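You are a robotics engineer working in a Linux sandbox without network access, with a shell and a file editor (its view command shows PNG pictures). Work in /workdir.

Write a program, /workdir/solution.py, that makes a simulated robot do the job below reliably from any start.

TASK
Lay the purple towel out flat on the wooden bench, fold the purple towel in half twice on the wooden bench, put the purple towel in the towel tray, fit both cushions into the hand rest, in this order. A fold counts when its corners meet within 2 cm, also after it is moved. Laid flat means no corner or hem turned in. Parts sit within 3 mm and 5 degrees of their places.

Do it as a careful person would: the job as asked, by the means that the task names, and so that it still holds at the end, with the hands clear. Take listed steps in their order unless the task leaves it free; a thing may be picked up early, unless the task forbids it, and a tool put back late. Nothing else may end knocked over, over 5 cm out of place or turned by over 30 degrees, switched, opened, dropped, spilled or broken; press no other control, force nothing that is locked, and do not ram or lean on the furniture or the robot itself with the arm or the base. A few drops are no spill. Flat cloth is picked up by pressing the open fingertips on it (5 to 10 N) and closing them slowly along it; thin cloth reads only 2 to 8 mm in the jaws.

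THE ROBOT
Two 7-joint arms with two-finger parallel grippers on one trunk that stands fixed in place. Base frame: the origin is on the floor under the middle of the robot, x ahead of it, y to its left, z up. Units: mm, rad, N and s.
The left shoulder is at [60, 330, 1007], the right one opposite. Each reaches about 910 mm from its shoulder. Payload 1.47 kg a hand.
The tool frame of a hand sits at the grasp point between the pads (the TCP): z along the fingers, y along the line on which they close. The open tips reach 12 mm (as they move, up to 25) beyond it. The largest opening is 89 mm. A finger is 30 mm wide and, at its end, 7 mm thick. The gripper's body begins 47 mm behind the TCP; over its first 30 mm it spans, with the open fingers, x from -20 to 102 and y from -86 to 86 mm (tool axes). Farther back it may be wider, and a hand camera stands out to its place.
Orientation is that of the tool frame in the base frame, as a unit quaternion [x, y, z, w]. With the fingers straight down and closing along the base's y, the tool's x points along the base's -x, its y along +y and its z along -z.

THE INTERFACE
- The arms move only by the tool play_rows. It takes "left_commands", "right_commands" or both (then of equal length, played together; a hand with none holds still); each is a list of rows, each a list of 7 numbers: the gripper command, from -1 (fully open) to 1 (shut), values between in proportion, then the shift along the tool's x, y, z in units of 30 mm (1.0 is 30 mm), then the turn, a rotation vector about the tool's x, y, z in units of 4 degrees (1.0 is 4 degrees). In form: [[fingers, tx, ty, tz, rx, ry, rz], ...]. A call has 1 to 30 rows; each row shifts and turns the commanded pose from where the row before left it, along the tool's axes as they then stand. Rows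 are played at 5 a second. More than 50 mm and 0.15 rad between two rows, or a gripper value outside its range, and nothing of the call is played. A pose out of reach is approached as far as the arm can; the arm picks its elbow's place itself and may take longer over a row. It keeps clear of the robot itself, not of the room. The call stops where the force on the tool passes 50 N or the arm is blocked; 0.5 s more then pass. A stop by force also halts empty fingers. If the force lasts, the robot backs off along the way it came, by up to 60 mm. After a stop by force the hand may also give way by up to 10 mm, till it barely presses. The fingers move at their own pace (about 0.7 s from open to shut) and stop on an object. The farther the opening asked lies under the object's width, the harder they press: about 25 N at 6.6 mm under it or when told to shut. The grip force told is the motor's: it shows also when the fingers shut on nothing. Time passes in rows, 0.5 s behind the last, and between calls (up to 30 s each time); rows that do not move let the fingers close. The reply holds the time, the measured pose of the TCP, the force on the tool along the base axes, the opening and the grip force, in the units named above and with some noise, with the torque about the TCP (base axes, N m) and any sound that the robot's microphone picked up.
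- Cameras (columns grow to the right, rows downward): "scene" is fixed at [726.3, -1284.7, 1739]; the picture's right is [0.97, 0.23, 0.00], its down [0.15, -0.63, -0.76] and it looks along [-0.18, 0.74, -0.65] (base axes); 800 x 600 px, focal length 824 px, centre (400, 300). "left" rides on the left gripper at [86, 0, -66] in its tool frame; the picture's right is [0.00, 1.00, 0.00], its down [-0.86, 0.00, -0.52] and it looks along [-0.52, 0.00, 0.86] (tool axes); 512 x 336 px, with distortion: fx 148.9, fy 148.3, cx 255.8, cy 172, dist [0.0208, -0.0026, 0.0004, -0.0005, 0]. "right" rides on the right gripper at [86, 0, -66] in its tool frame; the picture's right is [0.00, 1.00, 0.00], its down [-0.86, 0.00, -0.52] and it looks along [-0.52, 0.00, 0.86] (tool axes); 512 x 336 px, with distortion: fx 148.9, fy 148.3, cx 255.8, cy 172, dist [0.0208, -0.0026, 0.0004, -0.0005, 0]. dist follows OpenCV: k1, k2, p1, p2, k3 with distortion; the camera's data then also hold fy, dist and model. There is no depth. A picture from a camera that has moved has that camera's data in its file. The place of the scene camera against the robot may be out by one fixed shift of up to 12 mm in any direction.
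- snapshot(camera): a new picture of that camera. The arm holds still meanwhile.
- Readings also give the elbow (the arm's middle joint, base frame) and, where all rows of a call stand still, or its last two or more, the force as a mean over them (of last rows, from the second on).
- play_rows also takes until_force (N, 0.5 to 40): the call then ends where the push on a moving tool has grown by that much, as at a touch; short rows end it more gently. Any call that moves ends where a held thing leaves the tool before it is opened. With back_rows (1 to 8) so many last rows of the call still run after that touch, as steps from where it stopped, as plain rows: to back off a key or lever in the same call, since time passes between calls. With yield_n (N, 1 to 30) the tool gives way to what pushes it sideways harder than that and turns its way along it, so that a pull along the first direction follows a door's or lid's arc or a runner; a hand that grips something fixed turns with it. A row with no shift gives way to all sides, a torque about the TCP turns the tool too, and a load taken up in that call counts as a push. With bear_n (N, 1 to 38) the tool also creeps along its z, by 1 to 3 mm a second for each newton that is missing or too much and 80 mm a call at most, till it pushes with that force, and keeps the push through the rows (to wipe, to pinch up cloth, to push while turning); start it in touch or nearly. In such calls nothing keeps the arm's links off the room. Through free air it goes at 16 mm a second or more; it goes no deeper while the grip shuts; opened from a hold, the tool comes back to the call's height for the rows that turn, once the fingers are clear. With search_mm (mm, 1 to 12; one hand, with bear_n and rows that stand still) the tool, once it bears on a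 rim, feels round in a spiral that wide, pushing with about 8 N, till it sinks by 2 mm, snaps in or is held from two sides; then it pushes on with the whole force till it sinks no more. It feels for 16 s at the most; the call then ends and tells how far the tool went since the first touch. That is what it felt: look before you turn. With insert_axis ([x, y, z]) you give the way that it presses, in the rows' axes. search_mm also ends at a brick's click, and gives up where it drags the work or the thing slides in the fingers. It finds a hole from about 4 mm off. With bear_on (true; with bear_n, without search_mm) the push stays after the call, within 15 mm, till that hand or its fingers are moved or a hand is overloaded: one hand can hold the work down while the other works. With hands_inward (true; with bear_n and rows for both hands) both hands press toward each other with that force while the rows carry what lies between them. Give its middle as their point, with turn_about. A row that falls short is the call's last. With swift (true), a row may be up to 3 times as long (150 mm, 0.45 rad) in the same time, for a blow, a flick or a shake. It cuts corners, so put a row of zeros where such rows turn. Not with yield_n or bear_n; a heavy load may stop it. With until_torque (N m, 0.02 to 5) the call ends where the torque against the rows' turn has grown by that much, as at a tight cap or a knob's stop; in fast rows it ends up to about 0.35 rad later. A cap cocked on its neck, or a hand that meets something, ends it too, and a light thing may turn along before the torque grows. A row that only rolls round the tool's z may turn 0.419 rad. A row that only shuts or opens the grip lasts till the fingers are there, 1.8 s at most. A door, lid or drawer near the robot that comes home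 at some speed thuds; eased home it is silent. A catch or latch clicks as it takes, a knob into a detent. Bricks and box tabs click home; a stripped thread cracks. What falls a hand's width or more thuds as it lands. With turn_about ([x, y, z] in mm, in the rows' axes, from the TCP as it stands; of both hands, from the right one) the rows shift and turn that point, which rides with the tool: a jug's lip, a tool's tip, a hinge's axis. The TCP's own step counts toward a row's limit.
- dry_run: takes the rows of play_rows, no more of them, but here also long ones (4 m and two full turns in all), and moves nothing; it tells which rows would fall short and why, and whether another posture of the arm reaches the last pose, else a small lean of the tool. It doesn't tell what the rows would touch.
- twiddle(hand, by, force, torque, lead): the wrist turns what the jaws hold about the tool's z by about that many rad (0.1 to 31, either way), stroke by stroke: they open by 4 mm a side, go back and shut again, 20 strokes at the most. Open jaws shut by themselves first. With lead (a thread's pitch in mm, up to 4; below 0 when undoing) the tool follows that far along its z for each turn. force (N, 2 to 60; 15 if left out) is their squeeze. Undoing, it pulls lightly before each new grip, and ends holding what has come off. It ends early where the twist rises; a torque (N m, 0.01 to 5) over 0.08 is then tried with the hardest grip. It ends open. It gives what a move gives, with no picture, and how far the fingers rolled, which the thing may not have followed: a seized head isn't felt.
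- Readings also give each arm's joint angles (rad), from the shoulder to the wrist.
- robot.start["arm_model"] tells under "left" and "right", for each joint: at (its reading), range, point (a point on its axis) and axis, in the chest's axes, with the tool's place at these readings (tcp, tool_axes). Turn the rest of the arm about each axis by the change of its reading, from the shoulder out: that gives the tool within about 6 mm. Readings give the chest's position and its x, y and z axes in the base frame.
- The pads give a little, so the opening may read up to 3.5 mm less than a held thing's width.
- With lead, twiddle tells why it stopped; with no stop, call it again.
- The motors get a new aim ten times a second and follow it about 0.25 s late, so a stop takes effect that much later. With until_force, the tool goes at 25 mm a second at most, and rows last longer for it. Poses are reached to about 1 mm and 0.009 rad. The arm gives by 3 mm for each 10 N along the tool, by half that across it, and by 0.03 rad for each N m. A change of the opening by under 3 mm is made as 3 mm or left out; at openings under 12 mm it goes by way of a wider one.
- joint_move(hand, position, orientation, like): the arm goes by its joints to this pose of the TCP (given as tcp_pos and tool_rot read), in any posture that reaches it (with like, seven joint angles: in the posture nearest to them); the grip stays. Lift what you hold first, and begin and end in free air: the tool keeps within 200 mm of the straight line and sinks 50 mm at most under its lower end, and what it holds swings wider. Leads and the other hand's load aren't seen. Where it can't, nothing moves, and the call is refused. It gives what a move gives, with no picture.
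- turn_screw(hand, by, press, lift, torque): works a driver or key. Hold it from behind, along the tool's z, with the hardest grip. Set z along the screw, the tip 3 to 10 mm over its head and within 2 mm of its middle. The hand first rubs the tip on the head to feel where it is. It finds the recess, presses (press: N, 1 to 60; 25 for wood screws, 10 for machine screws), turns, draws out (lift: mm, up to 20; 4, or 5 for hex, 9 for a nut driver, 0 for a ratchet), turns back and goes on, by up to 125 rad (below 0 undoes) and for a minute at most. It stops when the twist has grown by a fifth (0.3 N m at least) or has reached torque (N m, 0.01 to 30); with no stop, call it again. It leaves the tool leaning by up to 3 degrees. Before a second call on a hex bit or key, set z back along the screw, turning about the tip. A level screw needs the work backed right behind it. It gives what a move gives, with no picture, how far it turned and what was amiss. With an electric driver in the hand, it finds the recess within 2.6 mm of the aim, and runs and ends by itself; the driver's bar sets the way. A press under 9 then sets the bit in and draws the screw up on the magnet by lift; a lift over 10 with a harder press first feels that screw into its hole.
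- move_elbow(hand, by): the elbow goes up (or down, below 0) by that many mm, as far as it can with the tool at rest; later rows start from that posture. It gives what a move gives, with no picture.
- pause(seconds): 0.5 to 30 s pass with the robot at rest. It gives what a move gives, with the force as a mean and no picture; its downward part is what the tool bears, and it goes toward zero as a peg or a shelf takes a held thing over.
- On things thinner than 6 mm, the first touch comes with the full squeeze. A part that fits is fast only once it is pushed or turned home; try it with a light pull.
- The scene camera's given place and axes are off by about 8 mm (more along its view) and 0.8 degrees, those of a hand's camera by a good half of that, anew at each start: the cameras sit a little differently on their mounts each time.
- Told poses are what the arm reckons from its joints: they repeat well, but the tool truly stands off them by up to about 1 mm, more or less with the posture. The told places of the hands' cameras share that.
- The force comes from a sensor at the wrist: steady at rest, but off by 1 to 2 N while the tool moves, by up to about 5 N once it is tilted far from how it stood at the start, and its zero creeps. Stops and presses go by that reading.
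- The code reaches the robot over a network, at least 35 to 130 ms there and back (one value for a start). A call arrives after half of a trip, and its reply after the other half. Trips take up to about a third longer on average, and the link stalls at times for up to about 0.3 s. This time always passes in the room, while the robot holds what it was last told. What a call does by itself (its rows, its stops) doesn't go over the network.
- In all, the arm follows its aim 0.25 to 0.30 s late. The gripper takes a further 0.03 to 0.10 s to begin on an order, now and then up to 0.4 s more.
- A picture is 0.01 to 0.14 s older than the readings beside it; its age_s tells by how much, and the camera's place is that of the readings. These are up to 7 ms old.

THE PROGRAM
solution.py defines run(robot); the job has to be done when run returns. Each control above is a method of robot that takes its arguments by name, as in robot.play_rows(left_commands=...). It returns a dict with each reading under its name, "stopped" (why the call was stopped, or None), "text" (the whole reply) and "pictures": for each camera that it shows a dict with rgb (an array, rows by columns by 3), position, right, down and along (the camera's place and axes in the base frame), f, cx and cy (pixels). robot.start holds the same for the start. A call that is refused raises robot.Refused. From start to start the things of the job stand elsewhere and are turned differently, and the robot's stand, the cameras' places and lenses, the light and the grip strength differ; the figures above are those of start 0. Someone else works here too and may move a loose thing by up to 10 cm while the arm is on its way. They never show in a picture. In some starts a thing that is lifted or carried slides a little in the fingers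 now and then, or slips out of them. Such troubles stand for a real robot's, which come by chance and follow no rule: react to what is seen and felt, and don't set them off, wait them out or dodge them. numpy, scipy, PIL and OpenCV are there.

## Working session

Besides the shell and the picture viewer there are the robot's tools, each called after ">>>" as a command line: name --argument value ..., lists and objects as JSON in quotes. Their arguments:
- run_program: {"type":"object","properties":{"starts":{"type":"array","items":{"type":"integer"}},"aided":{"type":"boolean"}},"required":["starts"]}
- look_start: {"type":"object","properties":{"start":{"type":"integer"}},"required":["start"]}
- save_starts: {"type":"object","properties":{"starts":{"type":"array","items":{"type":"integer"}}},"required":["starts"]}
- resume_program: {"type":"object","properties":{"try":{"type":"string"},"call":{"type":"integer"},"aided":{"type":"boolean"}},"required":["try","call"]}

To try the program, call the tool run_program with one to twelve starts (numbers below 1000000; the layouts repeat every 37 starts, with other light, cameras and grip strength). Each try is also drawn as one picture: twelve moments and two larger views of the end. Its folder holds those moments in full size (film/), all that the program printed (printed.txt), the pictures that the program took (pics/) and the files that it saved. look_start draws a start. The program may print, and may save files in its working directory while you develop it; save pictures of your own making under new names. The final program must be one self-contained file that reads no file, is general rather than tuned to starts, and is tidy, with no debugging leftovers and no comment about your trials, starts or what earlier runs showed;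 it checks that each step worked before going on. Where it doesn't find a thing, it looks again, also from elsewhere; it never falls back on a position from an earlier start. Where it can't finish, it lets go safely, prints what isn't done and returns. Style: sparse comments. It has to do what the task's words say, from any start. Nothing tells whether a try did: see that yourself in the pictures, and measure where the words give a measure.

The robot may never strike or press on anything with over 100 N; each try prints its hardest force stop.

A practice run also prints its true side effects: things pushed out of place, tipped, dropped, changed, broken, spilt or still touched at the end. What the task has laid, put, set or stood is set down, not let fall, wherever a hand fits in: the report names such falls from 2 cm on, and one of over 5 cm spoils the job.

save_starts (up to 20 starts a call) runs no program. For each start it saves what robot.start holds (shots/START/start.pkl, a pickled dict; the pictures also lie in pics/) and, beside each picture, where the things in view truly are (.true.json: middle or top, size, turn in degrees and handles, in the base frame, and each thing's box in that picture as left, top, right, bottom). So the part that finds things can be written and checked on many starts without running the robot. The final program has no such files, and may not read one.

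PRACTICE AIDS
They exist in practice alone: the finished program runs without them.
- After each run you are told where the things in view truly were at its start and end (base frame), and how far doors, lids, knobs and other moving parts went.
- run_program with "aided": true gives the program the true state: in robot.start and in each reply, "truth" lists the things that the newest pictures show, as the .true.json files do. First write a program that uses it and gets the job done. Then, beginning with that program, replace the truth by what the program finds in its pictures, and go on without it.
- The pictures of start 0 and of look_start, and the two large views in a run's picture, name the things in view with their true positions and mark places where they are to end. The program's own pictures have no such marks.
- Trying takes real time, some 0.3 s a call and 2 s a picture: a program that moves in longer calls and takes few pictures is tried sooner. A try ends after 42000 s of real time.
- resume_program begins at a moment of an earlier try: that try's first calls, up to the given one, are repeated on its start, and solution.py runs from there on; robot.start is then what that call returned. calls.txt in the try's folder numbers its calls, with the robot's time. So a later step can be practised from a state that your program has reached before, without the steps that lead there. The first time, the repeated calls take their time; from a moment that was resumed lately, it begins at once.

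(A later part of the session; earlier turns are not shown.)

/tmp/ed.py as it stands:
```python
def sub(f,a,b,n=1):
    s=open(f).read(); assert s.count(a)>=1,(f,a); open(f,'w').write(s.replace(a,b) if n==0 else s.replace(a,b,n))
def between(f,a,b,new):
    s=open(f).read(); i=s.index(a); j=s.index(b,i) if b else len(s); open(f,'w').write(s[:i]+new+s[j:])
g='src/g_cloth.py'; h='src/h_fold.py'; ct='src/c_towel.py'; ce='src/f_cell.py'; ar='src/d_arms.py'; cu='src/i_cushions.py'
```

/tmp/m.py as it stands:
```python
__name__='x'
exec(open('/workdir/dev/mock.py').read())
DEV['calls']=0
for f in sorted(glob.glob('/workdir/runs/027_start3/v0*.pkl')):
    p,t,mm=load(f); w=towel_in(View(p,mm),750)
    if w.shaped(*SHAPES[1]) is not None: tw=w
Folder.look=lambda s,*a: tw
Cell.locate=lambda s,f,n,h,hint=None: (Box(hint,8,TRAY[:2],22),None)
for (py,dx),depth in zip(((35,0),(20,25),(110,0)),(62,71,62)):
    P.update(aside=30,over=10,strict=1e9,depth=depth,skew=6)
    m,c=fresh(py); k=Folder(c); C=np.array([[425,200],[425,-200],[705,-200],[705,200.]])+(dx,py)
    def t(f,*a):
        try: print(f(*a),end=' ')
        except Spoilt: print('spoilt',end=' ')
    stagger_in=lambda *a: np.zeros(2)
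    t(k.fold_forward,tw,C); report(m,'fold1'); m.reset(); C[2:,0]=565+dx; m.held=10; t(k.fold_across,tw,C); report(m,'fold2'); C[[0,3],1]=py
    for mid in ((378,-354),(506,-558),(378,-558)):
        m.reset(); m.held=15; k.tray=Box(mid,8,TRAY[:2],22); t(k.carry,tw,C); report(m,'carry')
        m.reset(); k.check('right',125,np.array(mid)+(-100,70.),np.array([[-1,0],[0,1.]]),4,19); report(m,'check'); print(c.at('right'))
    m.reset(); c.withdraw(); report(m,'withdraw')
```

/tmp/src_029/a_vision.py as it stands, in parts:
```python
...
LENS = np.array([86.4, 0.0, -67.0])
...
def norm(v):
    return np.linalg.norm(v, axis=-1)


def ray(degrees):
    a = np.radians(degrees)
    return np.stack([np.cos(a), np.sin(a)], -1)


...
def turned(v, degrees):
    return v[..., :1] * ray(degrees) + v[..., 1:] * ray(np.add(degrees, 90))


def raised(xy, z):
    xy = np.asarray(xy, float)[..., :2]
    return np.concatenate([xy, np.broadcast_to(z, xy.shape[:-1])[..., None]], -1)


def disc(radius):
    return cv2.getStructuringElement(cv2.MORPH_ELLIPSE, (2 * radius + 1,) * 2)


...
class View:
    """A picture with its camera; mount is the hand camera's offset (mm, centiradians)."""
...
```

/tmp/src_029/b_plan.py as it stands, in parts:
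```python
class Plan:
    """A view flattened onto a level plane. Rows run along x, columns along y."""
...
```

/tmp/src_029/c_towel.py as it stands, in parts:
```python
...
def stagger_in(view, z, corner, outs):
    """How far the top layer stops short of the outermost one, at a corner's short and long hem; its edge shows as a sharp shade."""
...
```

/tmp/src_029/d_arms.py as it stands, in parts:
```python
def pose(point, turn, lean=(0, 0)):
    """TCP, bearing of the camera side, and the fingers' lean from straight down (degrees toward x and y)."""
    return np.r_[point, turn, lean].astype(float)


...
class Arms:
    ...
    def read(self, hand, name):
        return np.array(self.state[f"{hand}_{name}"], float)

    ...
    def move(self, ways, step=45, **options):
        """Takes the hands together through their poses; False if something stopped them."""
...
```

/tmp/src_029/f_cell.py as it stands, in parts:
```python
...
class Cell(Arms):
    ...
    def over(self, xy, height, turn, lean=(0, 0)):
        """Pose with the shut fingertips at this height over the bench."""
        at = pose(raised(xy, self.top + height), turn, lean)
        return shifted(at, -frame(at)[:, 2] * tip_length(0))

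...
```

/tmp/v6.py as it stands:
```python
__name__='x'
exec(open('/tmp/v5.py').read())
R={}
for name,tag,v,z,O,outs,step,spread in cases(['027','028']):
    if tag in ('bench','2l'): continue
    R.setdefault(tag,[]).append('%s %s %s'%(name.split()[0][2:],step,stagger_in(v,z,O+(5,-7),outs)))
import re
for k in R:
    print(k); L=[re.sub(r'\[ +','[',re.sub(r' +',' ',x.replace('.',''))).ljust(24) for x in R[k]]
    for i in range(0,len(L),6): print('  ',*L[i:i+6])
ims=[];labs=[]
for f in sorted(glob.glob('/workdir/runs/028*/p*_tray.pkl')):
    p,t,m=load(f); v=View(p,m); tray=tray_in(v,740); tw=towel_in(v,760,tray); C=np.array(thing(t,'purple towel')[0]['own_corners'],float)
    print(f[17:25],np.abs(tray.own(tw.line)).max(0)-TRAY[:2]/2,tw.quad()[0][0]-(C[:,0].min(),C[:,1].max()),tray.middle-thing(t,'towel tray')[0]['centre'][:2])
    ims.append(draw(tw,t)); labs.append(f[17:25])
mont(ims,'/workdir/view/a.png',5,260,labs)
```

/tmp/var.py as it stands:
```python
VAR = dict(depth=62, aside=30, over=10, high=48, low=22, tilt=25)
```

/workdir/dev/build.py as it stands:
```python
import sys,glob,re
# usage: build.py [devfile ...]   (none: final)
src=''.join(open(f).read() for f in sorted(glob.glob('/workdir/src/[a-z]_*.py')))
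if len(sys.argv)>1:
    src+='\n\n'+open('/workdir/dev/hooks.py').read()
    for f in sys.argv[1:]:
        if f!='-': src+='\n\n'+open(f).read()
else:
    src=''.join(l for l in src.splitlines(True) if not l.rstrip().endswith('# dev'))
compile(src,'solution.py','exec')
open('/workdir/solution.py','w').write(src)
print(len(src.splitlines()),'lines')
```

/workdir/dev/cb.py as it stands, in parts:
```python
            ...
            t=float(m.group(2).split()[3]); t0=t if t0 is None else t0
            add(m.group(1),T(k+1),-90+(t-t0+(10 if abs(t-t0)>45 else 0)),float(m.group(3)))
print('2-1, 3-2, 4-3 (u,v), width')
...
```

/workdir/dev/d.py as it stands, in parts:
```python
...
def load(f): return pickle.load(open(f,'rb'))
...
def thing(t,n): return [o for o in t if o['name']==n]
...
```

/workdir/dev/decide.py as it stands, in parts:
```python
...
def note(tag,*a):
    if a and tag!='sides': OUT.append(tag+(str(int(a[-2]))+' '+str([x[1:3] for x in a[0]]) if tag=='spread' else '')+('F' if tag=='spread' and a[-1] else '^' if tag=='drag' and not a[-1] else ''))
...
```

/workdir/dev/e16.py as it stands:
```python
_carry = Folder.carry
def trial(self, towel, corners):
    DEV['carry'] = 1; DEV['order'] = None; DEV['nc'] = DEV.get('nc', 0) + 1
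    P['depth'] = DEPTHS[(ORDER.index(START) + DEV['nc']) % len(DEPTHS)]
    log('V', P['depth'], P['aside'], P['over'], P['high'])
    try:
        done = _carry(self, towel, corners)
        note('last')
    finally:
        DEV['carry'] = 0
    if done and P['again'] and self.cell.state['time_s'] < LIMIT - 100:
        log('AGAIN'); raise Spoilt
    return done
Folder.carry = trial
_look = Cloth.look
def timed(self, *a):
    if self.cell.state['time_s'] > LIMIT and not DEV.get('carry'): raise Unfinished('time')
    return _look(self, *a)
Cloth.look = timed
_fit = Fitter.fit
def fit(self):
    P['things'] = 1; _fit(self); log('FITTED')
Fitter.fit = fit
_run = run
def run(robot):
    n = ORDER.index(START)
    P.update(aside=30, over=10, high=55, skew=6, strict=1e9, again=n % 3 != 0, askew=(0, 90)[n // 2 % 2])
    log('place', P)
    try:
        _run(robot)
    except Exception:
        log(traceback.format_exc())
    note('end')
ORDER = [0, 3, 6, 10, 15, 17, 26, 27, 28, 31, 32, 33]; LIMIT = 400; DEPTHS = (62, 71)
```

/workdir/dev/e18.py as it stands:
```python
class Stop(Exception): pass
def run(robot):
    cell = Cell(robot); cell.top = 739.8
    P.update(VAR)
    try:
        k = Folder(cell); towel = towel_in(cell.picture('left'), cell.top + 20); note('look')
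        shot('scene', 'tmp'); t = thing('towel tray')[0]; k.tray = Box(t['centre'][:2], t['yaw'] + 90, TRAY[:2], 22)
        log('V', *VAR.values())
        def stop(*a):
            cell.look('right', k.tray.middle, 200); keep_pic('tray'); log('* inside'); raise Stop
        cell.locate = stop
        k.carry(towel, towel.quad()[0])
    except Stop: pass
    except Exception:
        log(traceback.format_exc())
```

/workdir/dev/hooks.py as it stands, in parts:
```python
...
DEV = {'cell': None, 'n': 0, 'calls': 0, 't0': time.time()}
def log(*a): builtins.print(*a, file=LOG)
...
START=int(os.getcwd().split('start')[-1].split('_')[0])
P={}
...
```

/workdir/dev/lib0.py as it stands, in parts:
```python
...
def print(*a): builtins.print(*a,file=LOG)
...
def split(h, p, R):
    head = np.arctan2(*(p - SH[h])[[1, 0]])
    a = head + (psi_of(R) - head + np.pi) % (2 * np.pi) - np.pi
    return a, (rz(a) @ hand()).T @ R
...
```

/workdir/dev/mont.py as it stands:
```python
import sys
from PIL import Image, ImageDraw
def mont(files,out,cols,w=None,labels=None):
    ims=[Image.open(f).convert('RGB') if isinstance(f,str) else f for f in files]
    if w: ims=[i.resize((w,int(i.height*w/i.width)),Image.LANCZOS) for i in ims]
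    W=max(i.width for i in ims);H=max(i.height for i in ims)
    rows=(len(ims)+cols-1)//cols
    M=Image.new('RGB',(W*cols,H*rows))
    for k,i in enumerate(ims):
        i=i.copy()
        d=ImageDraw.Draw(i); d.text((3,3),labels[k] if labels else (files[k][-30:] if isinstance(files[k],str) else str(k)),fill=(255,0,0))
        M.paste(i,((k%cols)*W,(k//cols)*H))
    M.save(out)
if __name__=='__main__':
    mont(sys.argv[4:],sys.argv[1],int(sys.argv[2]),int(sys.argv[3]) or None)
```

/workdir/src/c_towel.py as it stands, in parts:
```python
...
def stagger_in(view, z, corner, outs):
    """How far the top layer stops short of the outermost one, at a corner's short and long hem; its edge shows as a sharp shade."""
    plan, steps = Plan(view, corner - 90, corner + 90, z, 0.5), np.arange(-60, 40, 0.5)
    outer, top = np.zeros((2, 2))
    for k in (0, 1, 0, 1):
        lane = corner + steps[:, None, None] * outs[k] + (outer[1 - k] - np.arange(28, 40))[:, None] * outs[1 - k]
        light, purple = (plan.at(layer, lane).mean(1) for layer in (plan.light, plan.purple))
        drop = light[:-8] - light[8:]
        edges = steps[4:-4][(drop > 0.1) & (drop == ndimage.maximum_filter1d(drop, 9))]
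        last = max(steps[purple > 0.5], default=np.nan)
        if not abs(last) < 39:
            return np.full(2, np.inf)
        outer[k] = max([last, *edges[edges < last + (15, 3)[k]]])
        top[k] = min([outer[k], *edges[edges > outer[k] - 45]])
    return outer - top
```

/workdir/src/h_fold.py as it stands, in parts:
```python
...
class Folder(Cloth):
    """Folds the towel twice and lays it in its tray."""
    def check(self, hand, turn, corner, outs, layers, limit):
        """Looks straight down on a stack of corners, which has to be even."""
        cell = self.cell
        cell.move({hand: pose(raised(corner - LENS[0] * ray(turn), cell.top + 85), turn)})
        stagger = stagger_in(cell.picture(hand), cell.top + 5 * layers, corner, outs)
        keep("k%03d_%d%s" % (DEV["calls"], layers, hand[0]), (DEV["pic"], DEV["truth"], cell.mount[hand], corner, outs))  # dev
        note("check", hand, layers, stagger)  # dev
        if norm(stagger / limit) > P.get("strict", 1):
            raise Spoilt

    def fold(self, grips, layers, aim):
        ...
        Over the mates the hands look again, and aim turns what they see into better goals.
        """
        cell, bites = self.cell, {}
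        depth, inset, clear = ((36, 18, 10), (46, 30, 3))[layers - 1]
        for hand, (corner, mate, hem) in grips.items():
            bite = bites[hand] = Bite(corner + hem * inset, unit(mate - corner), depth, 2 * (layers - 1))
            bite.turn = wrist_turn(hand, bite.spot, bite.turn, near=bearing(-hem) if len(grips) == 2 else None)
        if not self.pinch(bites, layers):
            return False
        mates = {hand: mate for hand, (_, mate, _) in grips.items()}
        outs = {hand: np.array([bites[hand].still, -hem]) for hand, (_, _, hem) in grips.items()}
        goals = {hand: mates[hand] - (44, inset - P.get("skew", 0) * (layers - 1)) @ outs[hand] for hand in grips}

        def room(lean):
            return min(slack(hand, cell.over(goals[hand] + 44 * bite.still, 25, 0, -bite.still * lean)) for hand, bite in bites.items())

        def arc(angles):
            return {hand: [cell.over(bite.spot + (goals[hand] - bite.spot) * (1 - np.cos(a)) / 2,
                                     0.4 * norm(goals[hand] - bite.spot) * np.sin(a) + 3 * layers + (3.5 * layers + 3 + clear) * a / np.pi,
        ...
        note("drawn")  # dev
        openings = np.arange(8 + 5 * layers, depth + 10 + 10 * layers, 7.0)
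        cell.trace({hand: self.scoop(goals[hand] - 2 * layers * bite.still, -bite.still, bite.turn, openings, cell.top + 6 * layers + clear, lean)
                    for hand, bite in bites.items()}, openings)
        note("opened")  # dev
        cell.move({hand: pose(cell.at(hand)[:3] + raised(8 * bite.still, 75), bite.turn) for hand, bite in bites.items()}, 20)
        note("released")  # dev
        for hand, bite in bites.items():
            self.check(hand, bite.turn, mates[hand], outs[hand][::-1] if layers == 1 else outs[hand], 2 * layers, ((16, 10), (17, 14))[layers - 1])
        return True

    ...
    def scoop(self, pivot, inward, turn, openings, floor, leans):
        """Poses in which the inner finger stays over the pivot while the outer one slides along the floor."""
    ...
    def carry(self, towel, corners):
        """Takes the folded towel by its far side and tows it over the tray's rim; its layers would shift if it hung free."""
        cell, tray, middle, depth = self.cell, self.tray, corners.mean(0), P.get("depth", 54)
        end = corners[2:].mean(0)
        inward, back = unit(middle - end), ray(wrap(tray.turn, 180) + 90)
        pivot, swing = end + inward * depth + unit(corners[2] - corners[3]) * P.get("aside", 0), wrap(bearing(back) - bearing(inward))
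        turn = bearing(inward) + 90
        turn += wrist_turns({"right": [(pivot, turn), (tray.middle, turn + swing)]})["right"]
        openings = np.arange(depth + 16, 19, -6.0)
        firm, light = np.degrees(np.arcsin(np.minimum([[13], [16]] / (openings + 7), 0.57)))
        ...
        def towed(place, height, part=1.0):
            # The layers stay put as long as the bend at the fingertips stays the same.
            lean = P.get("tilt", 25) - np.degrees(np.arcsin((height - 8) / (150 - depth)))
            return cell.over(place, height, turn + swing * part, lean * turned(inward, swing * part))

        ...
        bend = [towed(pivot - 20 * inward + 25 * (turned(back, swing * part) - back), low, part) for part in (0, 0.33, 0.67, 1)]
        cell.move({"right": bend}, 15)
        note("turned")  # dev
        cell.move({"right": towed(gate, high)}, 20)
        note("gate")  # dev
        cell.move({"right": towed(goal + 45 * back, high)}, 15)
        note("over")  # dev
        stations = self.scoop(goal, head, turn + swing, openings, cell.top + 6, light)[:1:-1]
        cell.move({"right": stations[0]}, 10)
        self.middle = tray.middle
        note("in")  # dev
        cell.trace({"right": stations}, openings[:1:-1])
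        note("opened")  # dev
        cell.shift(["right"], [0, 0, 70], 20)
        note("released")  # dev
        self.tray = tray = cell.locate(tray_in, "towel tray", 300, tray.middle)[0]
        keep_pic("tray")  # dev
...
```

```bash
cd /workdir && grep -h '^V' runs/027_start*/log.txt | sort | uniq -c; cat > /tmp/e.py <<'EOF'
exec(open('/tmp/ed.py').read())
between(h,"        def towed(place","        stations = self.scoop(goal, head",'''        goal, head, length = tray.middle + turned(pivot - middle, swing) - P.get("ahead", 8) * back, back, 146 - depth

        def hung(place, part, slope, lift=0):
            way, slope = turned(inward, swing * part), np.radians(slope)
            return cell.over(place + way * length * (1 - np.cos(slope)) * P.get("arc", 0.7), 10 + length * np.sin(slope) + lift, turn + swing * part, P.get("tilt", 28) * way)

        cell.move({"right": [hung(pivot, 0, 30), hung(pivot, 0, 60), hung(pivot, 0, 70, P.get("high", 35))]}, 20)
        note("turned")  # dev
        cell.move({"right": hung(goal, 1, 70, P.get("high", 35))}, 25)
        note("gate")  # dev
        cell.move({"right": [hung(goal, 1, 70, 8), hung(goal, 1, 50, 4), hung(goal, 1, 25, 4)]}, 12)
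        note("over")  # dev
''')
EOF
cp src/h_fold.py /tmp/h_fold_tow.py; python3 /tmp/e.py; echo "VAR = dict(depth=62, aside=30, high=35, tilt=28, arc=0.7, ahead=0)" > /tmp/var.py; python3 dev/build.py dev/e18.py /tmp/var.py; sed -i "s/(10 if abs(t-t0)>45 else 0)/(OVER if abs(t-t0)>45 else 0)/; s/^S={}/S={}; OVER=10 if int(sys.argv[2])<32 else 0/" dev/cb.py
```

```text
      4 V 70 14
      3 V 75 0
      3 V 90 0
1517 lines
```

>>> resume_program --try "029_start10" --call 107 --aided true

```text
start 10: the program ran to its end; ended at 226 s after 18 calls; force stops 0; side effects: none; picture: runs/032_start10/film.png
truly, at the start (base frame, mm): purple towel middle [433.0, 198.0, 763.0], its own corners [[352.0, 258.0, 743.0], [432.0, 145.0, 743.0], [546.0, 176.0, 746.0], [390.0, 277.0, 750.0]], 25% lying open; wooden bench top [680.0, -145.0, 740.0], turned 90.0 degrees; mani tray top [466.0, -504.0, 744.0], turned -90.0 degrees; hand rest middle [757.0, -530.0, 769.0], turned -100.0 degrees; cushion middle [653.0, -440.0, 756.0], turned -87.0 degrees; cushion middle [655.0, -569.0, 756.0], turned -87.0 degrees; towel tray middle [466.0, -504.0, 751.0], turned -90.0 degrees
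truly, at the end (base frame, mm): purple towel middle [460.0, -500.0, 763.0], its own corners [[358.0, -461.0, 754.0], [371.0, -472.0, 751.0], [380.0, -472.0, 747.0], [368.0, -446.0, 755.0]], 23% lying open; wooden bench top [680.0, -145.0, 740.0], turned 90.0 degrees; mani tray top [466.0, -504.0, 744.0], turned -90.0 degrees; hand rest middle [757.0, -530.0, 769.0], turned -100.0 degrees; cushion middle [653.0, -440.0, 756.0], turned -87.0 degrees; cushion middle [655.0, -569.0, 756.0], turned -87.0 degrees; towel tray middle [466.0, -504.0, 751.0], turned -90.0 degrees
```

```bash
cd /workdir; python3 dev/cb.py - 032 | cut -c1-65; grep -A1 -E '^\[[0-9]+\] ' runs/032_start10/log.txt | grep -v '^--' | paste - - | sed 's/t=.*r \[/[/; s/  */ /g' | cut -c1-200 | tail -7
```

```text
2-1, 3-2, 4-3 (u,v), width
       0         1 [  5.   1.   7.   8. -10.  -3.   0.] [0. 0. 0.
       down      1 [  5.    0.    7.    8.  -10.   -3.   78.4] [0
       shut      1 [  5.    1.    7.    9.  -13.   -1.   18.9] [0
       turned    1 [  4.    5.    6.9  24.  -13.    7.9  17.9] [0
       gate      1 [  1.7   5.1   5.5  23.4 -10.4   5.3  14. ] [0
       over      1 [  8.    0.5  13.5   7.9 -11.4  21.3  14. ] [0
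       in        1 [  7.    0.5  11.3  11.8 -14.4  21.1  15.2] [0
       opened    1 [  8.    0.5  12.2  11.8 -11.8  12.2  68. ] [0
       released  1 [  9.    0.6  12.3  11.8 -10.9  14.3  66.4] [0
[8] shut [514.6 -97.2 771. 86.3 -24.6 1.3] sw1 F[-0.6 -0.5 7.4] w18.9 g25	 T [[412, -163, 758], [421, -156, 748], [422, -151, 743], [413, -150, 767]] open 0.23 top 793
[9] turned [466.5 -95.2 882.3 86.6 -27.6 1.6] sw0 F[ 0.1 -0.3 -0.7] w17.9 g22	 T [[421, -168, 783], [445, -161, 782], [450, -157, 770], [413, -155, 791]] open 0.13 top 900
[10] gate [ 436.3 -487.7 884.2 0. -0.1 28. ] sw4 F[ 0.6 -0.8 -0.1] w14.0 g27	 T [[360, -442, 789], [367, -465, 789], [369, -470, 775], [370, -436, 799]] open 0.12 top 909
[11] over [ 436.1 -520. 811.3 0. -0.1 28.1] sw11 F[ 0.6 -1.2 0.7] w14.0 g27	 T [[356, -478, 755], [370, -485, 751], [378, -485, 747], [366, -456, 753]] open 0.18 top 836
[12] in [ 437.1 -538.5 781.8 -0. 0.2 31.5] sw14 F[-1.3 0.5 13.5] w15.2 g27	 T [[361, -469, 756], [373, -480, 751], [380, -480, 747], [374, -447, 757]] open 0.20 top 808
[13] opened [ 436.9 -549.8 772.6 0.1 -0. 13.1] sw13 F[ 0.5 0.9 10.3] w68.0 g4	 T [[359, -461, 755], [372, -472, 751], [380, -472, 747], [370, -448, 760]] open 0.22 top 792
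[14] released [ 435.5 -548.7 838.8 0. -0.2 12.4] sw7 F[ 0.6 -0.3 0.5] w66.4 g0	 T [[358, -461, 754], [371, -472, 751], [380, -472, 747], [368, -446, 755]] open 0.23 top 787
```

```bash
cd /workdir && cat > /tmp/e.py <<'EOF'
exec(open('/tmp/ed.py').read())
between(h,"        goal, head, length","        stations = self.scoop(goal, head",'''        goal, head = tray.middle + turned(pivot - middle, swing) - P.get("ahead", 8) * back, back

        def hung(place, part, behind, height, lean=28):
            way = turned(inward, swing * part)
            return cell.over(place + way * behind, height, turn + swing * part, lean * way)

        cell.move({"right": [hung(pivot, 0, 0, 60), hung(pivot, 0, 15, 120)]}, 20)
        note("turned")  # dev
        cell.move({"right": hung(goal, 1, *P["land"][0])}, 25)
        note("gate")  # dev
        cell.move({"right": [hung(goal, 1, *at) for at in P["land"][1:]]}, 12)
        note("over")  # dev
''')
EOF
python3 /tmp/e.py; echo "VAR = dict(depth=62, aside=30, ahead=8, land=[(95, 120), (90, 100), (48, 86), (15, 56), (2, 28)])" > /tmp/var.py; python3 dev/build.py dev/e18.py /tmp/var.py
cat > /tmp/r.sh <<'EOF'
cd /workdir; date; python3 dev/cb.py - $1 | cut -c1-65; grep -A1 -E '^\[[0-9]+\] (gate|over|in|released)' runs/$1_start*/log.txt | grep -v '^--' | paste - - | sed 's/t=.*r \[/[/; s/  */ /g' | cut -c1-200
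EOF
```

```text
1517 lines
```

>>> resume_program --try "029_start10" --call 107 --aided true

```text
start 10: the program ran to its end; ended at 226 s after 18 calls; force stops 0; side effects: none; picture: runs/033_start10/film.png
truly, at the start (base frame, mm): purple towel middle [433.0, 198.0, 763.0], its own corners [[352.0, 258.0, 743.0], [432.0, 145.0, 743.0], [546.0, 176.0, 746.0], [390.0, 277.0, 750.0]], 25% lying open; wooden bench top [680.0, -145.0, 740.0], turned 90.0 degrees; mani tray top [466.0, -504.0, 744.0], turned -90.0 degrees; hand rest middle [757.0, -530.0, 769.0], turned -100.0 degrees; cushion middle [653.0, -440.0, 756.0], turned -87.0 degrees; cushion middle [655.0, -569.0, 756.0], turned -87.0 degrees; towel tray middle [466.0, -504.0, 751.0], turned -90.0 degrees
truly, at the end (base frame, mm): purple towel middle [459.0, -499.0, 756.0], its own corners [[354.0, -445.0, 759.0], [361.0, -456.0, 752.0], [358.0, -457.0, 747.0], [367.0, -445.0, 768.0]], 26% lying open; wooden bench top [680.0, -145.0, 740.0], turned 90.0 degrees; mani tray top [466.0, -504.0, 744.0], turned -90.0 degrees; hand rest middle [757.0, -530.0, 769.0], turned -100.0 degrees; cushion middle [653.0, -440.0, 756.0], turned -87.0 degrees; cushion middle [655.0, -569.0, 756.0], turned -87.0 degrees; towel tray middle [466.0, -504.0, 751.0], turned -90.0 degrees
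```

```bash
sh /tmp/r.sh 033
```

```text
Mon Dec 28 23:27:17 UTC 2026
2-1, 3-2, 4-3 (u,v), width
       0         1 [  5.   1.   7.   8. -10.  -3.   0.] [0. 0. 0.
       down      1 [  5.    0.    7.    8.  -10.   -3.   78.4] [0
       shut      1 [  5.    1.    7.    9.  -13.   -1.   18.9] [0
       turned    1 [  3.    4.    7.8  24.1 -12.1   7.9  17.9] [0
       gate      1 [ 0.6  6.1  3.2 27.3 -9.3  4.4 14. ] [0. 0. 0.
       over      1 [ -2.1   0.9   7.2  12.5 -13.1   1.2  14. ] [0
       in        1 [ -3.1   0.8   6.2  12.4 -12.9  -1.8  14.4] [0
       opened    1 [ -3.   -0.2   6.2  12.4 -14.   -0.9  66. ] [0
       released  1 [ -3.1   0.8   6.2  11.5 -13.   -0.9  65.7] [0
[10] gate [ 436.1 -439. 881. 0. -0.1 28.2] sw1 F[ 0.7 -0.9 0. ] w14.0 g27	 T [[359, -391, 787], [364, -418, 787], [365, -424, 774], [368, -386, 797]] open 0.13 top 906
[11] over [ 436.9 -532. 790.2 -0.1 0.4 27.8] sw13 F[ 0.8 -0.9 1.1] w14.0 g27	 T [[351, -447, 759], [359, -459, 752], [357, -460, 747], [364, -445, 767]] open 0.21 top 816
[12] in [ 436.6 -545.6 778.2 0. -0.2 31.4] sw15 F[1. 0.4 5.7] w14.4 g27	 T [[355, -449, 758], [362, -461, 752], [359, -462, 747], [368, -450, 768]] open 0.23 top 805
[14] released [ 435. -558.8 841.3 0.2 0.1 12.3] sw8 F[ 0.4 -0.9 0.9] w65.7 g0	 T [[354, -445, 759], [361, -456, 752], [358, -457, 747], [367, -445, 768]] open 0.26 top 778
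```

```bash
cd /workdir && for s in 0 3 6 10 15 17 26 27 28 31 32 33; do python3 - $s <<'EOF'
import sys,re
s=sys.argv[1]; L=open('runs/029_start%s/log.txt'%s).read().split('\n'); o=s+' '+re.search(r"'askew': \d+",'\n'.join(L)).group(0)[9:]+': '; t=0
for l in L:
    m=re.search(r' t=([\d.]+)',l)
    if m: t=float(m.group(1))
    if l.startswith('* drag'): o+='D%s%s '%(l.split()[2][0],'d' if l.endswith('True') else '')
    elif l.startswith('* spread'): o+='S%s%s '%('L' if '] 400' in l else 's','' if ', 17)' not in l else 'h')
    elif ' look v' in l: o+='(%s) '%l.split()[4][1:]
    elif l.startswith('* lean'): o+='F@%d '%t
    elif l.startswith('V '): o+='C '
    elif l.startswith('* spoilt'): o+='SPOILT@%d '%t
    elif 'TXT' in l and 'touch' not in l and 'elbow' not in l: o+='!'+l[12:60]+'! '
print(o)
EOF
done; grep -B22 'inf inf' runs/029_start27/log.txt | cut -c1-180
```

```text
0 0: (.26) Dld (.39) SLh (.69) Ss (.92) SL (.01) F@170 (.51) F@199 (.27) C (.24) 
3 0: (.26) Dld (.50) SLh (.87) SL (.01) F@136 (.51) F@167 (.26) C (.23) SPOILT@232 (.25) Dr (.33) Dl (.46) SL (.70) SL (.99) F@378 (.51) F@408 
6 90: (.29) Dld (.50) SLh (.88) SL (.01) F@127 (.50) F@156 (.26) C (.21) SPOILT@222 (.22) Dr (.26) Dl (.25) Dl (.37) Dl (.49) Dl (.55) SL 
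10 90: (.26) Dld (.56) Ss (.96) SL (.02) F@138 (.51) F@168 (.26) C (.22) 
15 0: (.27) Dld (.58) Ss (.96) SL (.01) F@140 (.50) F@169 (.26) C (.23) SPOILT@236 (.25) Dr (.24) Dl (.41) SL (.53) Ss (.51) Dl 
17 0: (.26) Dld (.56) Ss (.96) SL (.01) F@134 (.50) F@167 (.27) C (.22) SPOILT@232 (.23) Dr (.25) Dl (.32) Dl (.41) SL (.51) SL (.51) SL 
26 90: (.26) Dld (.49) Ss (.95) SL (.00) F@143 (.50) F@174 (.27) C (.20) 
27 90: (.27) Dld (.58) Ss (.95) SL (.02) F@133 (.51) F@163 SPOILT@172 (.30) Dl !['stopped in row 29 (left hand): the held thing ! (.42) Dl (.33) Dl (.51) Dl (.39) Dl (.49) Dl (.47) Dl (.47) Dl 
28 0: (.26) Dld (.50) Ss (.95) SL (.01) F@140 (.51) F@169 (.26) C (.23) SPOILT@239 (.24) Dr (.26) Dl (.27) Dl (.25) Dl (.42) Dl (.38) Dl 
31 0: (.28) Dld (.60) Ss (.97) SL (.99) F@142 (.50) F@169 (.27) C (.22) 
32 90: (.26) Dld (.56) Ss (.95) SL (.88) SL (.01) F@166 (.50) F@196 (.27) C (.22) SPOILT@262 (.24) Dr !['stopped in row 3 (right hand): the held thing ! (.31) Dl (.31) Dl (.35) Dl (.52) Dl 
33 90: (.27) Dld (.51) SLh (.82) SL (.01) F@132 (.51) F@161 (.27) C (.22) SPOILT@225 (.24) Dr (.24) Dl (.51) SL (.02) F@343 (.51) F@371 (.27) C (.25) 
* check right 2 [0. 0.]
* raise left 1 -0.24
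* raise right 0 -0.37
* raise right 7 -0.48
[81] look v05 area 0.51 [([409, -159], 0.84), ([549, -162], 0.78), ([572, 249], 0.34), ([432, 247], 0.79)]
       T [[434, 241, 753], [413, -151, 754], [412, -149, 743], [439, 245, 748]] open 0.52 top 759
* sides [407.1 141.1 411.4 141.7] 4.6 1.05
[84] press t=160.7 wall=1050 l [459.4 228.1 766.4  -2.9  -0.1  -2.4] sw2 F[-1.9 -0.2  6.4] w58.1 g2
       T [[433, 238, 757], [413, -151, 754], [412, -149, 743], [441, 244, 751]] open 0.51 top 759
[86] shut t=163.4 wall=1084 l [461.2 203.  771.8  -2.7   0.3  -2.2] sw2 F[ 0.4  3.2 10.5] w9.1 g23
       T [[434, 207, 777], [411, -147, 754], [410, -146, 743], [443, 207, 753]] open 0.48 top 786
* lean 22
[88] down t=167.9 wall=1141 l [ 430.3 -126.7  777.9   -3.2    1.2   22.1] sw14 F[-1.5  0.5  4.6] w7.7 g22
       T [[403, -128, 785], [412, -142, 756], [410, -139, 743], [413, -116, 762]] open 0.26 top 785
* stripe 99 69.57941296948155
* mate {'left': array([ 409.9, -146.1])} [array([0.1, 2. ])]
[90] drawn t=169.1 wall=1158 l [ 433.7 -123.6  780.9   -3.3    1.1   21.9] sw13 F[-1.6 -0.5  2.6] w7.7 g21
       T [[406, -125, 788], [412, -140, 756], [411, -138, 743], [416, -113, 764]] open 0.26 top 788
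[91] opened t=171.5 wall=1191 l [ 433.  -148.4  785.1   -3.3    1.1   22. ] sw13 F[-0.9  0.5  0.1] w73.8 g0
       T [[396, -155, 757], [412, -150, 751], [412, -144, 743], [401, -142, 767]] open 0.28 top 775
[92] released t=172.9 wall=1197 l [ 433.5 -156.1  860.1   -2.9    0.     0.3] sw15 F[-1.2  0.  -0.1] w73.8 g0
       T [[396, -155, 757], [412, -150, 751], [412, -144, 743], [401, -142, 767]] open 0.28 top 775
* check left 4 [inf inf]
```

```bash
cd /workdir && cat > /tmp/v7.py <<'EOF'
exec(open('/workdir/dev/d.py').read())
ims=[];labs=[]
for f in sys.argv[1:]:
    p,t,m,corner,outs=load(f); v=View(p,m); layers=int(f[-6]); z=740+5*layers
    plan=Plan(v,corner-70,corner+70,z,0.5); im=np.clip(plan.rgb*1.3,0,255).astype(np.uint8)
    e=plan.purple^(cv2.erode(plan.purple.astype(np.uint8),disc(1))>0); im[e]=(255,0,0)
    for c in thing(t,'purple towel')[0]['own_corners']:
        q=((np.array(c[:2])-plan.low)/plan.cell).astype(int); cv2.drawMarker(im,(int(q[1]),int(q[0])),(0,255,0),cv2.MARKER_CROSS,7)
    ims.append(Image.fromarray(im[::-1,::-1])); labs.append(f.split('start')[1][:-4]+str(stagger_in(v,z,corner,outs)))
mont(ims,'/workdir/view/a.png',6,240,labs)
EOF
python3 /tmp/v7.py runs/029_start27/k*_4l.pkl runs/029_start{0,3,15,33}/k*_4l.pkl runs/029_start{0,3,15,26,33}/k*_4r.pkl
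```

```text
(no output)
```

View /workdir/view/a.png

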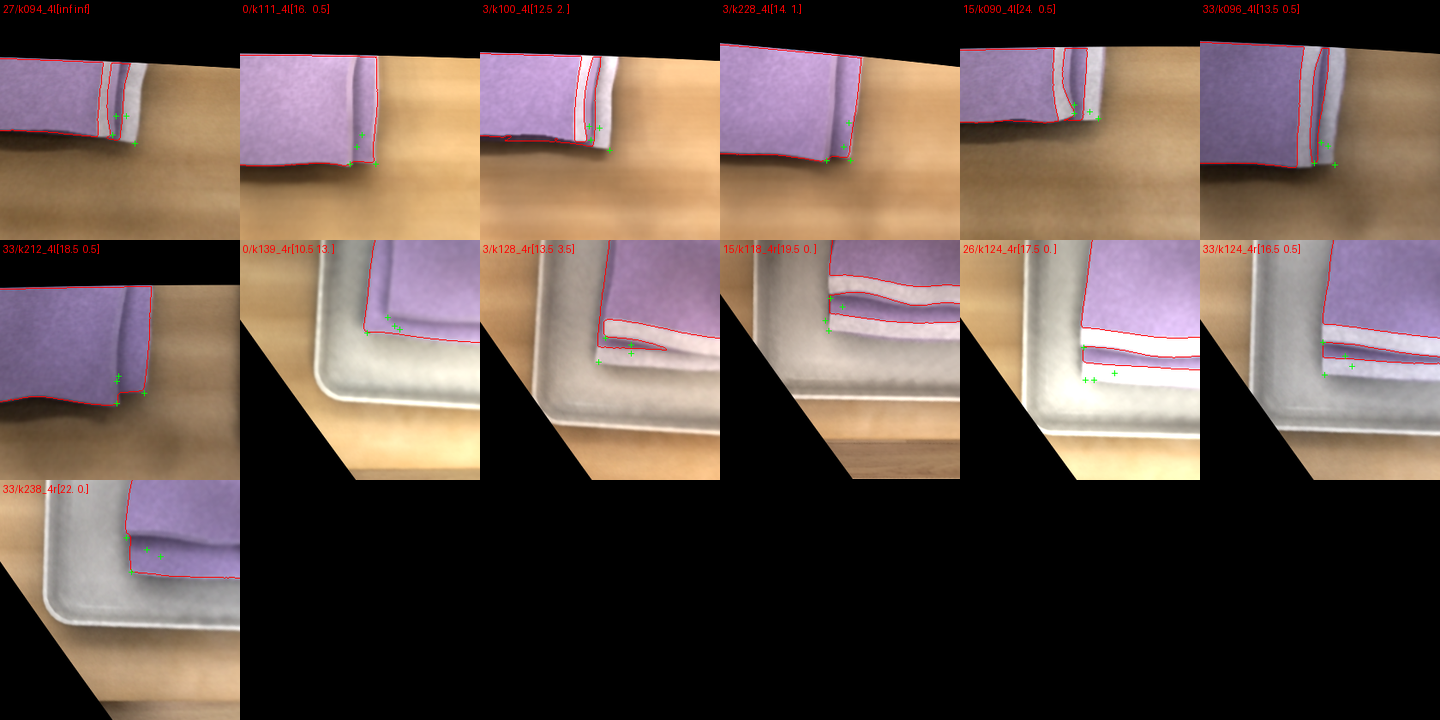

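```bash
cd /workdir && cat > /tmp/e.py <<'EOF'
exec(open('/tmp/ed.py').read())
between(h,"        goal, head = tray","        cell.move({\"right\": stations[0]}, 10)",'''        goal, length = tray.middle + turned(pivot - middle, swing) - P.get("ahead", 4) * back, 152 - depth
        cell.move({"right": [cell.over(pivot + inward * behind, height, turn, 28 * inward) for behind, height in ((0, 60), (15, length + 30))]}, 20)
        note("turned")  # dev
        slopes = np.radians([90, 62, 34, 12])
        arc = [(length + 5, length + 30), *zip(length * (1 - np.cos(slopes)), 8 + length * np.sin(slopes))]
        way = [cell.over(goal + back * behind, height, turn + swing, 28 * back) for behind, height in arc]
        cell.move({"right": way[0]}, 25)
        note("gate")  # dev
        cell.move({"right": way[1:]}, 12)
        note("over")  # dev
        stations = self.scoop(goal, back, turn + swing, openings, cell.top + 6, light)[:1:-1]
''')
sub(h,"            return False\n\n        goal, length","            return False\n        goal, length")
sub(h,"Takes the folded towel by its far side and tows it over the tray's rim; its layers would shift if it hung free.","Scoops the folded towel up by its far side and lays it in the tray hems first, so that nothing rubs its layers apart.")
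sub(h,"""        cell = self.cell
        cell.move({hand: pose(raised(corner - LENS[0] * ray(turn), cell.top + 85), turn)})
""","""        cell, ahead = self.cell, 14 * (ray(turn) @ outs.sum(0) < 0)
        cell.move({hand: pose(raised(corner + (ahead - LENS[0]) * ray(turn), cell.top + 85), turn)})
""")
sub(h,"((16, 10), (17, 14))[layers - 1]","((18, 14), (20, 18))[layers - 1]")
sub(ct,"(outer[1 - k] - np.arange(28, 40))[:, None]","(top[1 - k] - (5, 16)[k] - np.arange(10))[:, None]")
sub(ct,"outer, top = np.zeros((2, 2))","outer, top = np.array([[0.0, 0], [-15, -15]])")
EOF
python3 /tmp/e.py; python3 /tmp/v6.py 2>&1 | head -15; cat > /tmp/v8.py <<'EOF'
exec(open('/workdir/dev/d.py').read())
np.set_printoptions(precision=0,legacy='1.25'); import re
R={}
for r in sys.argv[1:]:
  for f in sorted(glob.glob('/workdir/runs/%s*/k*.pkl'%r)):
    p,t,m,corner,outs=load(f); v=View(p,m); layers=int(f[-6]); C=np.array(thing(t,'purple towel')[0]['own_corners'],float)
    S=C[np.argsort(norm(C[:,:2]-corner))[:layers]]; S=S[np.argsort(S[:,2])]; Q=S[:,:2]@outs.T
    R.setdefault(f[-6:-4],[]).append(re.sub(r'\[ +','[',re.sub(r' +',' ','%s %s %s'%(f.split('start')[1].split('/')[0],Q.max(0)-Q[-1],stagger_in(v,740+5*layers,corner,outs))).replace('.','')).ljust(20))
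for k,L in R.items():
    print(k)
    for i in range(0,len(L),7): print('  ',*L[i:i+7])
EOF
python3 /tmp/v8.py 029
```

```text
1l
   7_0 [6 2] [8 0]          7_12 [7 0] [0 0]         7_13 [7 7] [0 8]         7_14 [4 20] [26 22]      7_19 [2 10] [0 12]       7_21 [8 3] [13 0]       
   7_24 [0 28] [0 24]       7_3 [0 7] [0 5]          7_34 [5 7] [0 9]         7_5 [12 0] [0 5]         7_8 [3 8] [0 8]          8_11 [4 0] [0 0]        
   8_16 [0 0] [0 0]         8_18 [7 0] [0 2]         8_2 [3 0] [0 0]          8_20 [3 0] [0 0]         8_22 [2 0] [0 1]         8_25 [5 0] [0 0]        
   8_29 [7 0] [0 0]         8_4 [8 0] [0 0]          8_7 [5 0] [0 0]          8_9 [5 0] [0 0]         
1r
   7_0 [0 7] [0 5]          7_12 [0 9] [0 5]         7_13 [1 17] [1 14]       7_14 [8 13] [10 16]      7_19 [4 4] [4 4]         7_21 [4 10] [0 16]      
   7_24 [8 5] [12 8]        7_3 [0 9] [1 9]          7_34 [0 20] [0 20]       7_5 [1 2] [2 1]          7_8 [1 6] [1 8]          8_11 [1 3] [0 0]        
   8_16 [0 10] [2 14]       8_18 [0 3] [0 1]         8_2 [0 0] [1 2]          8_20 [2 0] [4 0]         8_22 [0 4] [0 3]         8_25 [0 0] [0 0]        
   8_29 [2 0] [4 0]         8_4 [0 0] [0 0]          8_7 [1 0] [0 0]          8_9 [2 1] [2 0]         
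tray
   7_12 [18 5] [17 8]       7_13 [30 0] [28 4]       7_14 [14 37] [8 32]      7_19 [23 0] [22 5]       7_21 [19 0] [20 2]       7_24 [26 0] [10 4]      
   7_3 [25 5] [24 9]        7_5 [19 0] [14 0]        7_8 [28 0] [30 2]        8_11 [19 14] [19 13]     8_18 [19 6] [20 5]       8_2 [13 0] [0 26]       
   8_20 [14 34] [18 34]     8_22 [13 13] [16 10]     8_25 [19 8] [20 5]       8_29 [21 7] [21 5]       8_4 [14 7] [28 8]        8_7 [17 22] [19 20]     
   8_9 [16 20] [18 16]     
2l
   0 [6 0] [2 0]        10 [7 0] [0 0]       15 [0 0] [0 0]       17 [5 0] [0 0]       26 [5 0] [0 0]       27 [4 0] [0 0]       28 [6 0] [0 0]      
   3 [3 0] [0 0]        3 [0 0] [2 0]        31 [0 0] [0 0]       32 [6 0] [0 0]       33 [3 0] [0 0]       33 [2 3] [4 0]       6 [2 0] [0 0]       
2r
   0 [3 0] [0 0]        10 [0 0] [0 2]       15 [10 4] [8 5]      17 [0 0] [0 0]       26 [1 5] [1 6]       27 [0 1] [0 0]       28 [0 0] [0 0]      
   3 [0 0] [0 0]        3 [0 13] [0 18]      31 [0 0] [0 0]       32 [0 0] [0 0]       33 [0 0] [0 0]       33 [1 0] [0 0]       6 [0 2] [0 3]       
4l
   0 [15 0] [12 0]      10 [10 3] [14 1]     15 [14 3] [16 0]     17 [11 0] [14 0]     26 [14 1] [14 1]     27 [13 5] [15 1]     28 [12 1] [12 0]    
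   3 [11 6] [12 2]      3 [14 0] [14 1]      31 [15 4] [16 0]     32 [12 4] [14 1]     33 [12 1] [13 0]     33 [16 0] [16 0]     6 [12 6] [14 2]     
4r
   0 [10 11] [10 13]    10 [17 2] [16 2]     15 [19 3] [22 0]     17 [19 0] [20 0]     26 [19 0] [19 0]     28 [17 1] [16 0]     3 [14 3] [16 4]     
   31 [18 3] [18 1]     32 [17 3] [16 2]     33 [19 0] [18 0]     33 [20 0] [24 0]     6 [17 5] [18 2]     
```

```bash
cd /workdir && python3 /tmp/m.py | grep -E "carry|left|right" | head -6; python3 - <<'EOF'
s=open('/workdir/dev/e16.py').read()
s=s[:s.index('_carry =')]+'''_carry = Folder.carry
def trial(self, towel, corners):
    DEV['carry'] = 1; log('V', P['depth'], P['aside'], P['s'])
    try:
        return _carry(self, towel, corners)
    finally:
        DEV['carry'] = 0
Folder.carry = trial
'''+s[s.index('_look ='):s.index('_fit =')]+'''Fitter.fit = lambda self: None
_run = run
def run(robot):
    n = ORDER.index(START)
    P.update(depth=(62, 71)[n % 2], aside=(30, 30, 10, 10)[n % 4], strict=1e9, s=(4, 7, 7)[n % 3], k=(5, -2, -2)[n % 3])
    log('place', P)
    try:
        _run(robot)
    except Exception:
        log(traceback.format_exc())
    note('end')
ORDER = [5, 8, 12, 13, 14, 19, 21, 23, 24, 30, 35, 36]; LIMIT = 270
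'''
open('/workdir/dev/e19.py','w').write(s)
EOF
python3 dev/build.py dev/e19.py; rm -rf /tmp/src_034; cp -r src /tmp/src_034
```

```text
spoilt carry slack [117, 81] near 297 rows 93 roll 64 ymax 205 low 738
spoilt carry slack [117, 81] near 379 rows 87 roll 130 ymax 205 low 738
spoilt carry slack [117, 81] near 379 rows 92 roll 155 ymax 205 low 738
left [ 474. -183.  780.    0.   -0.   12.]
left [ 474. -183.  780.    0.   -0.   12.]
left [ 474. -183.  780.    0.   -0.   12.]
1521 lines
```

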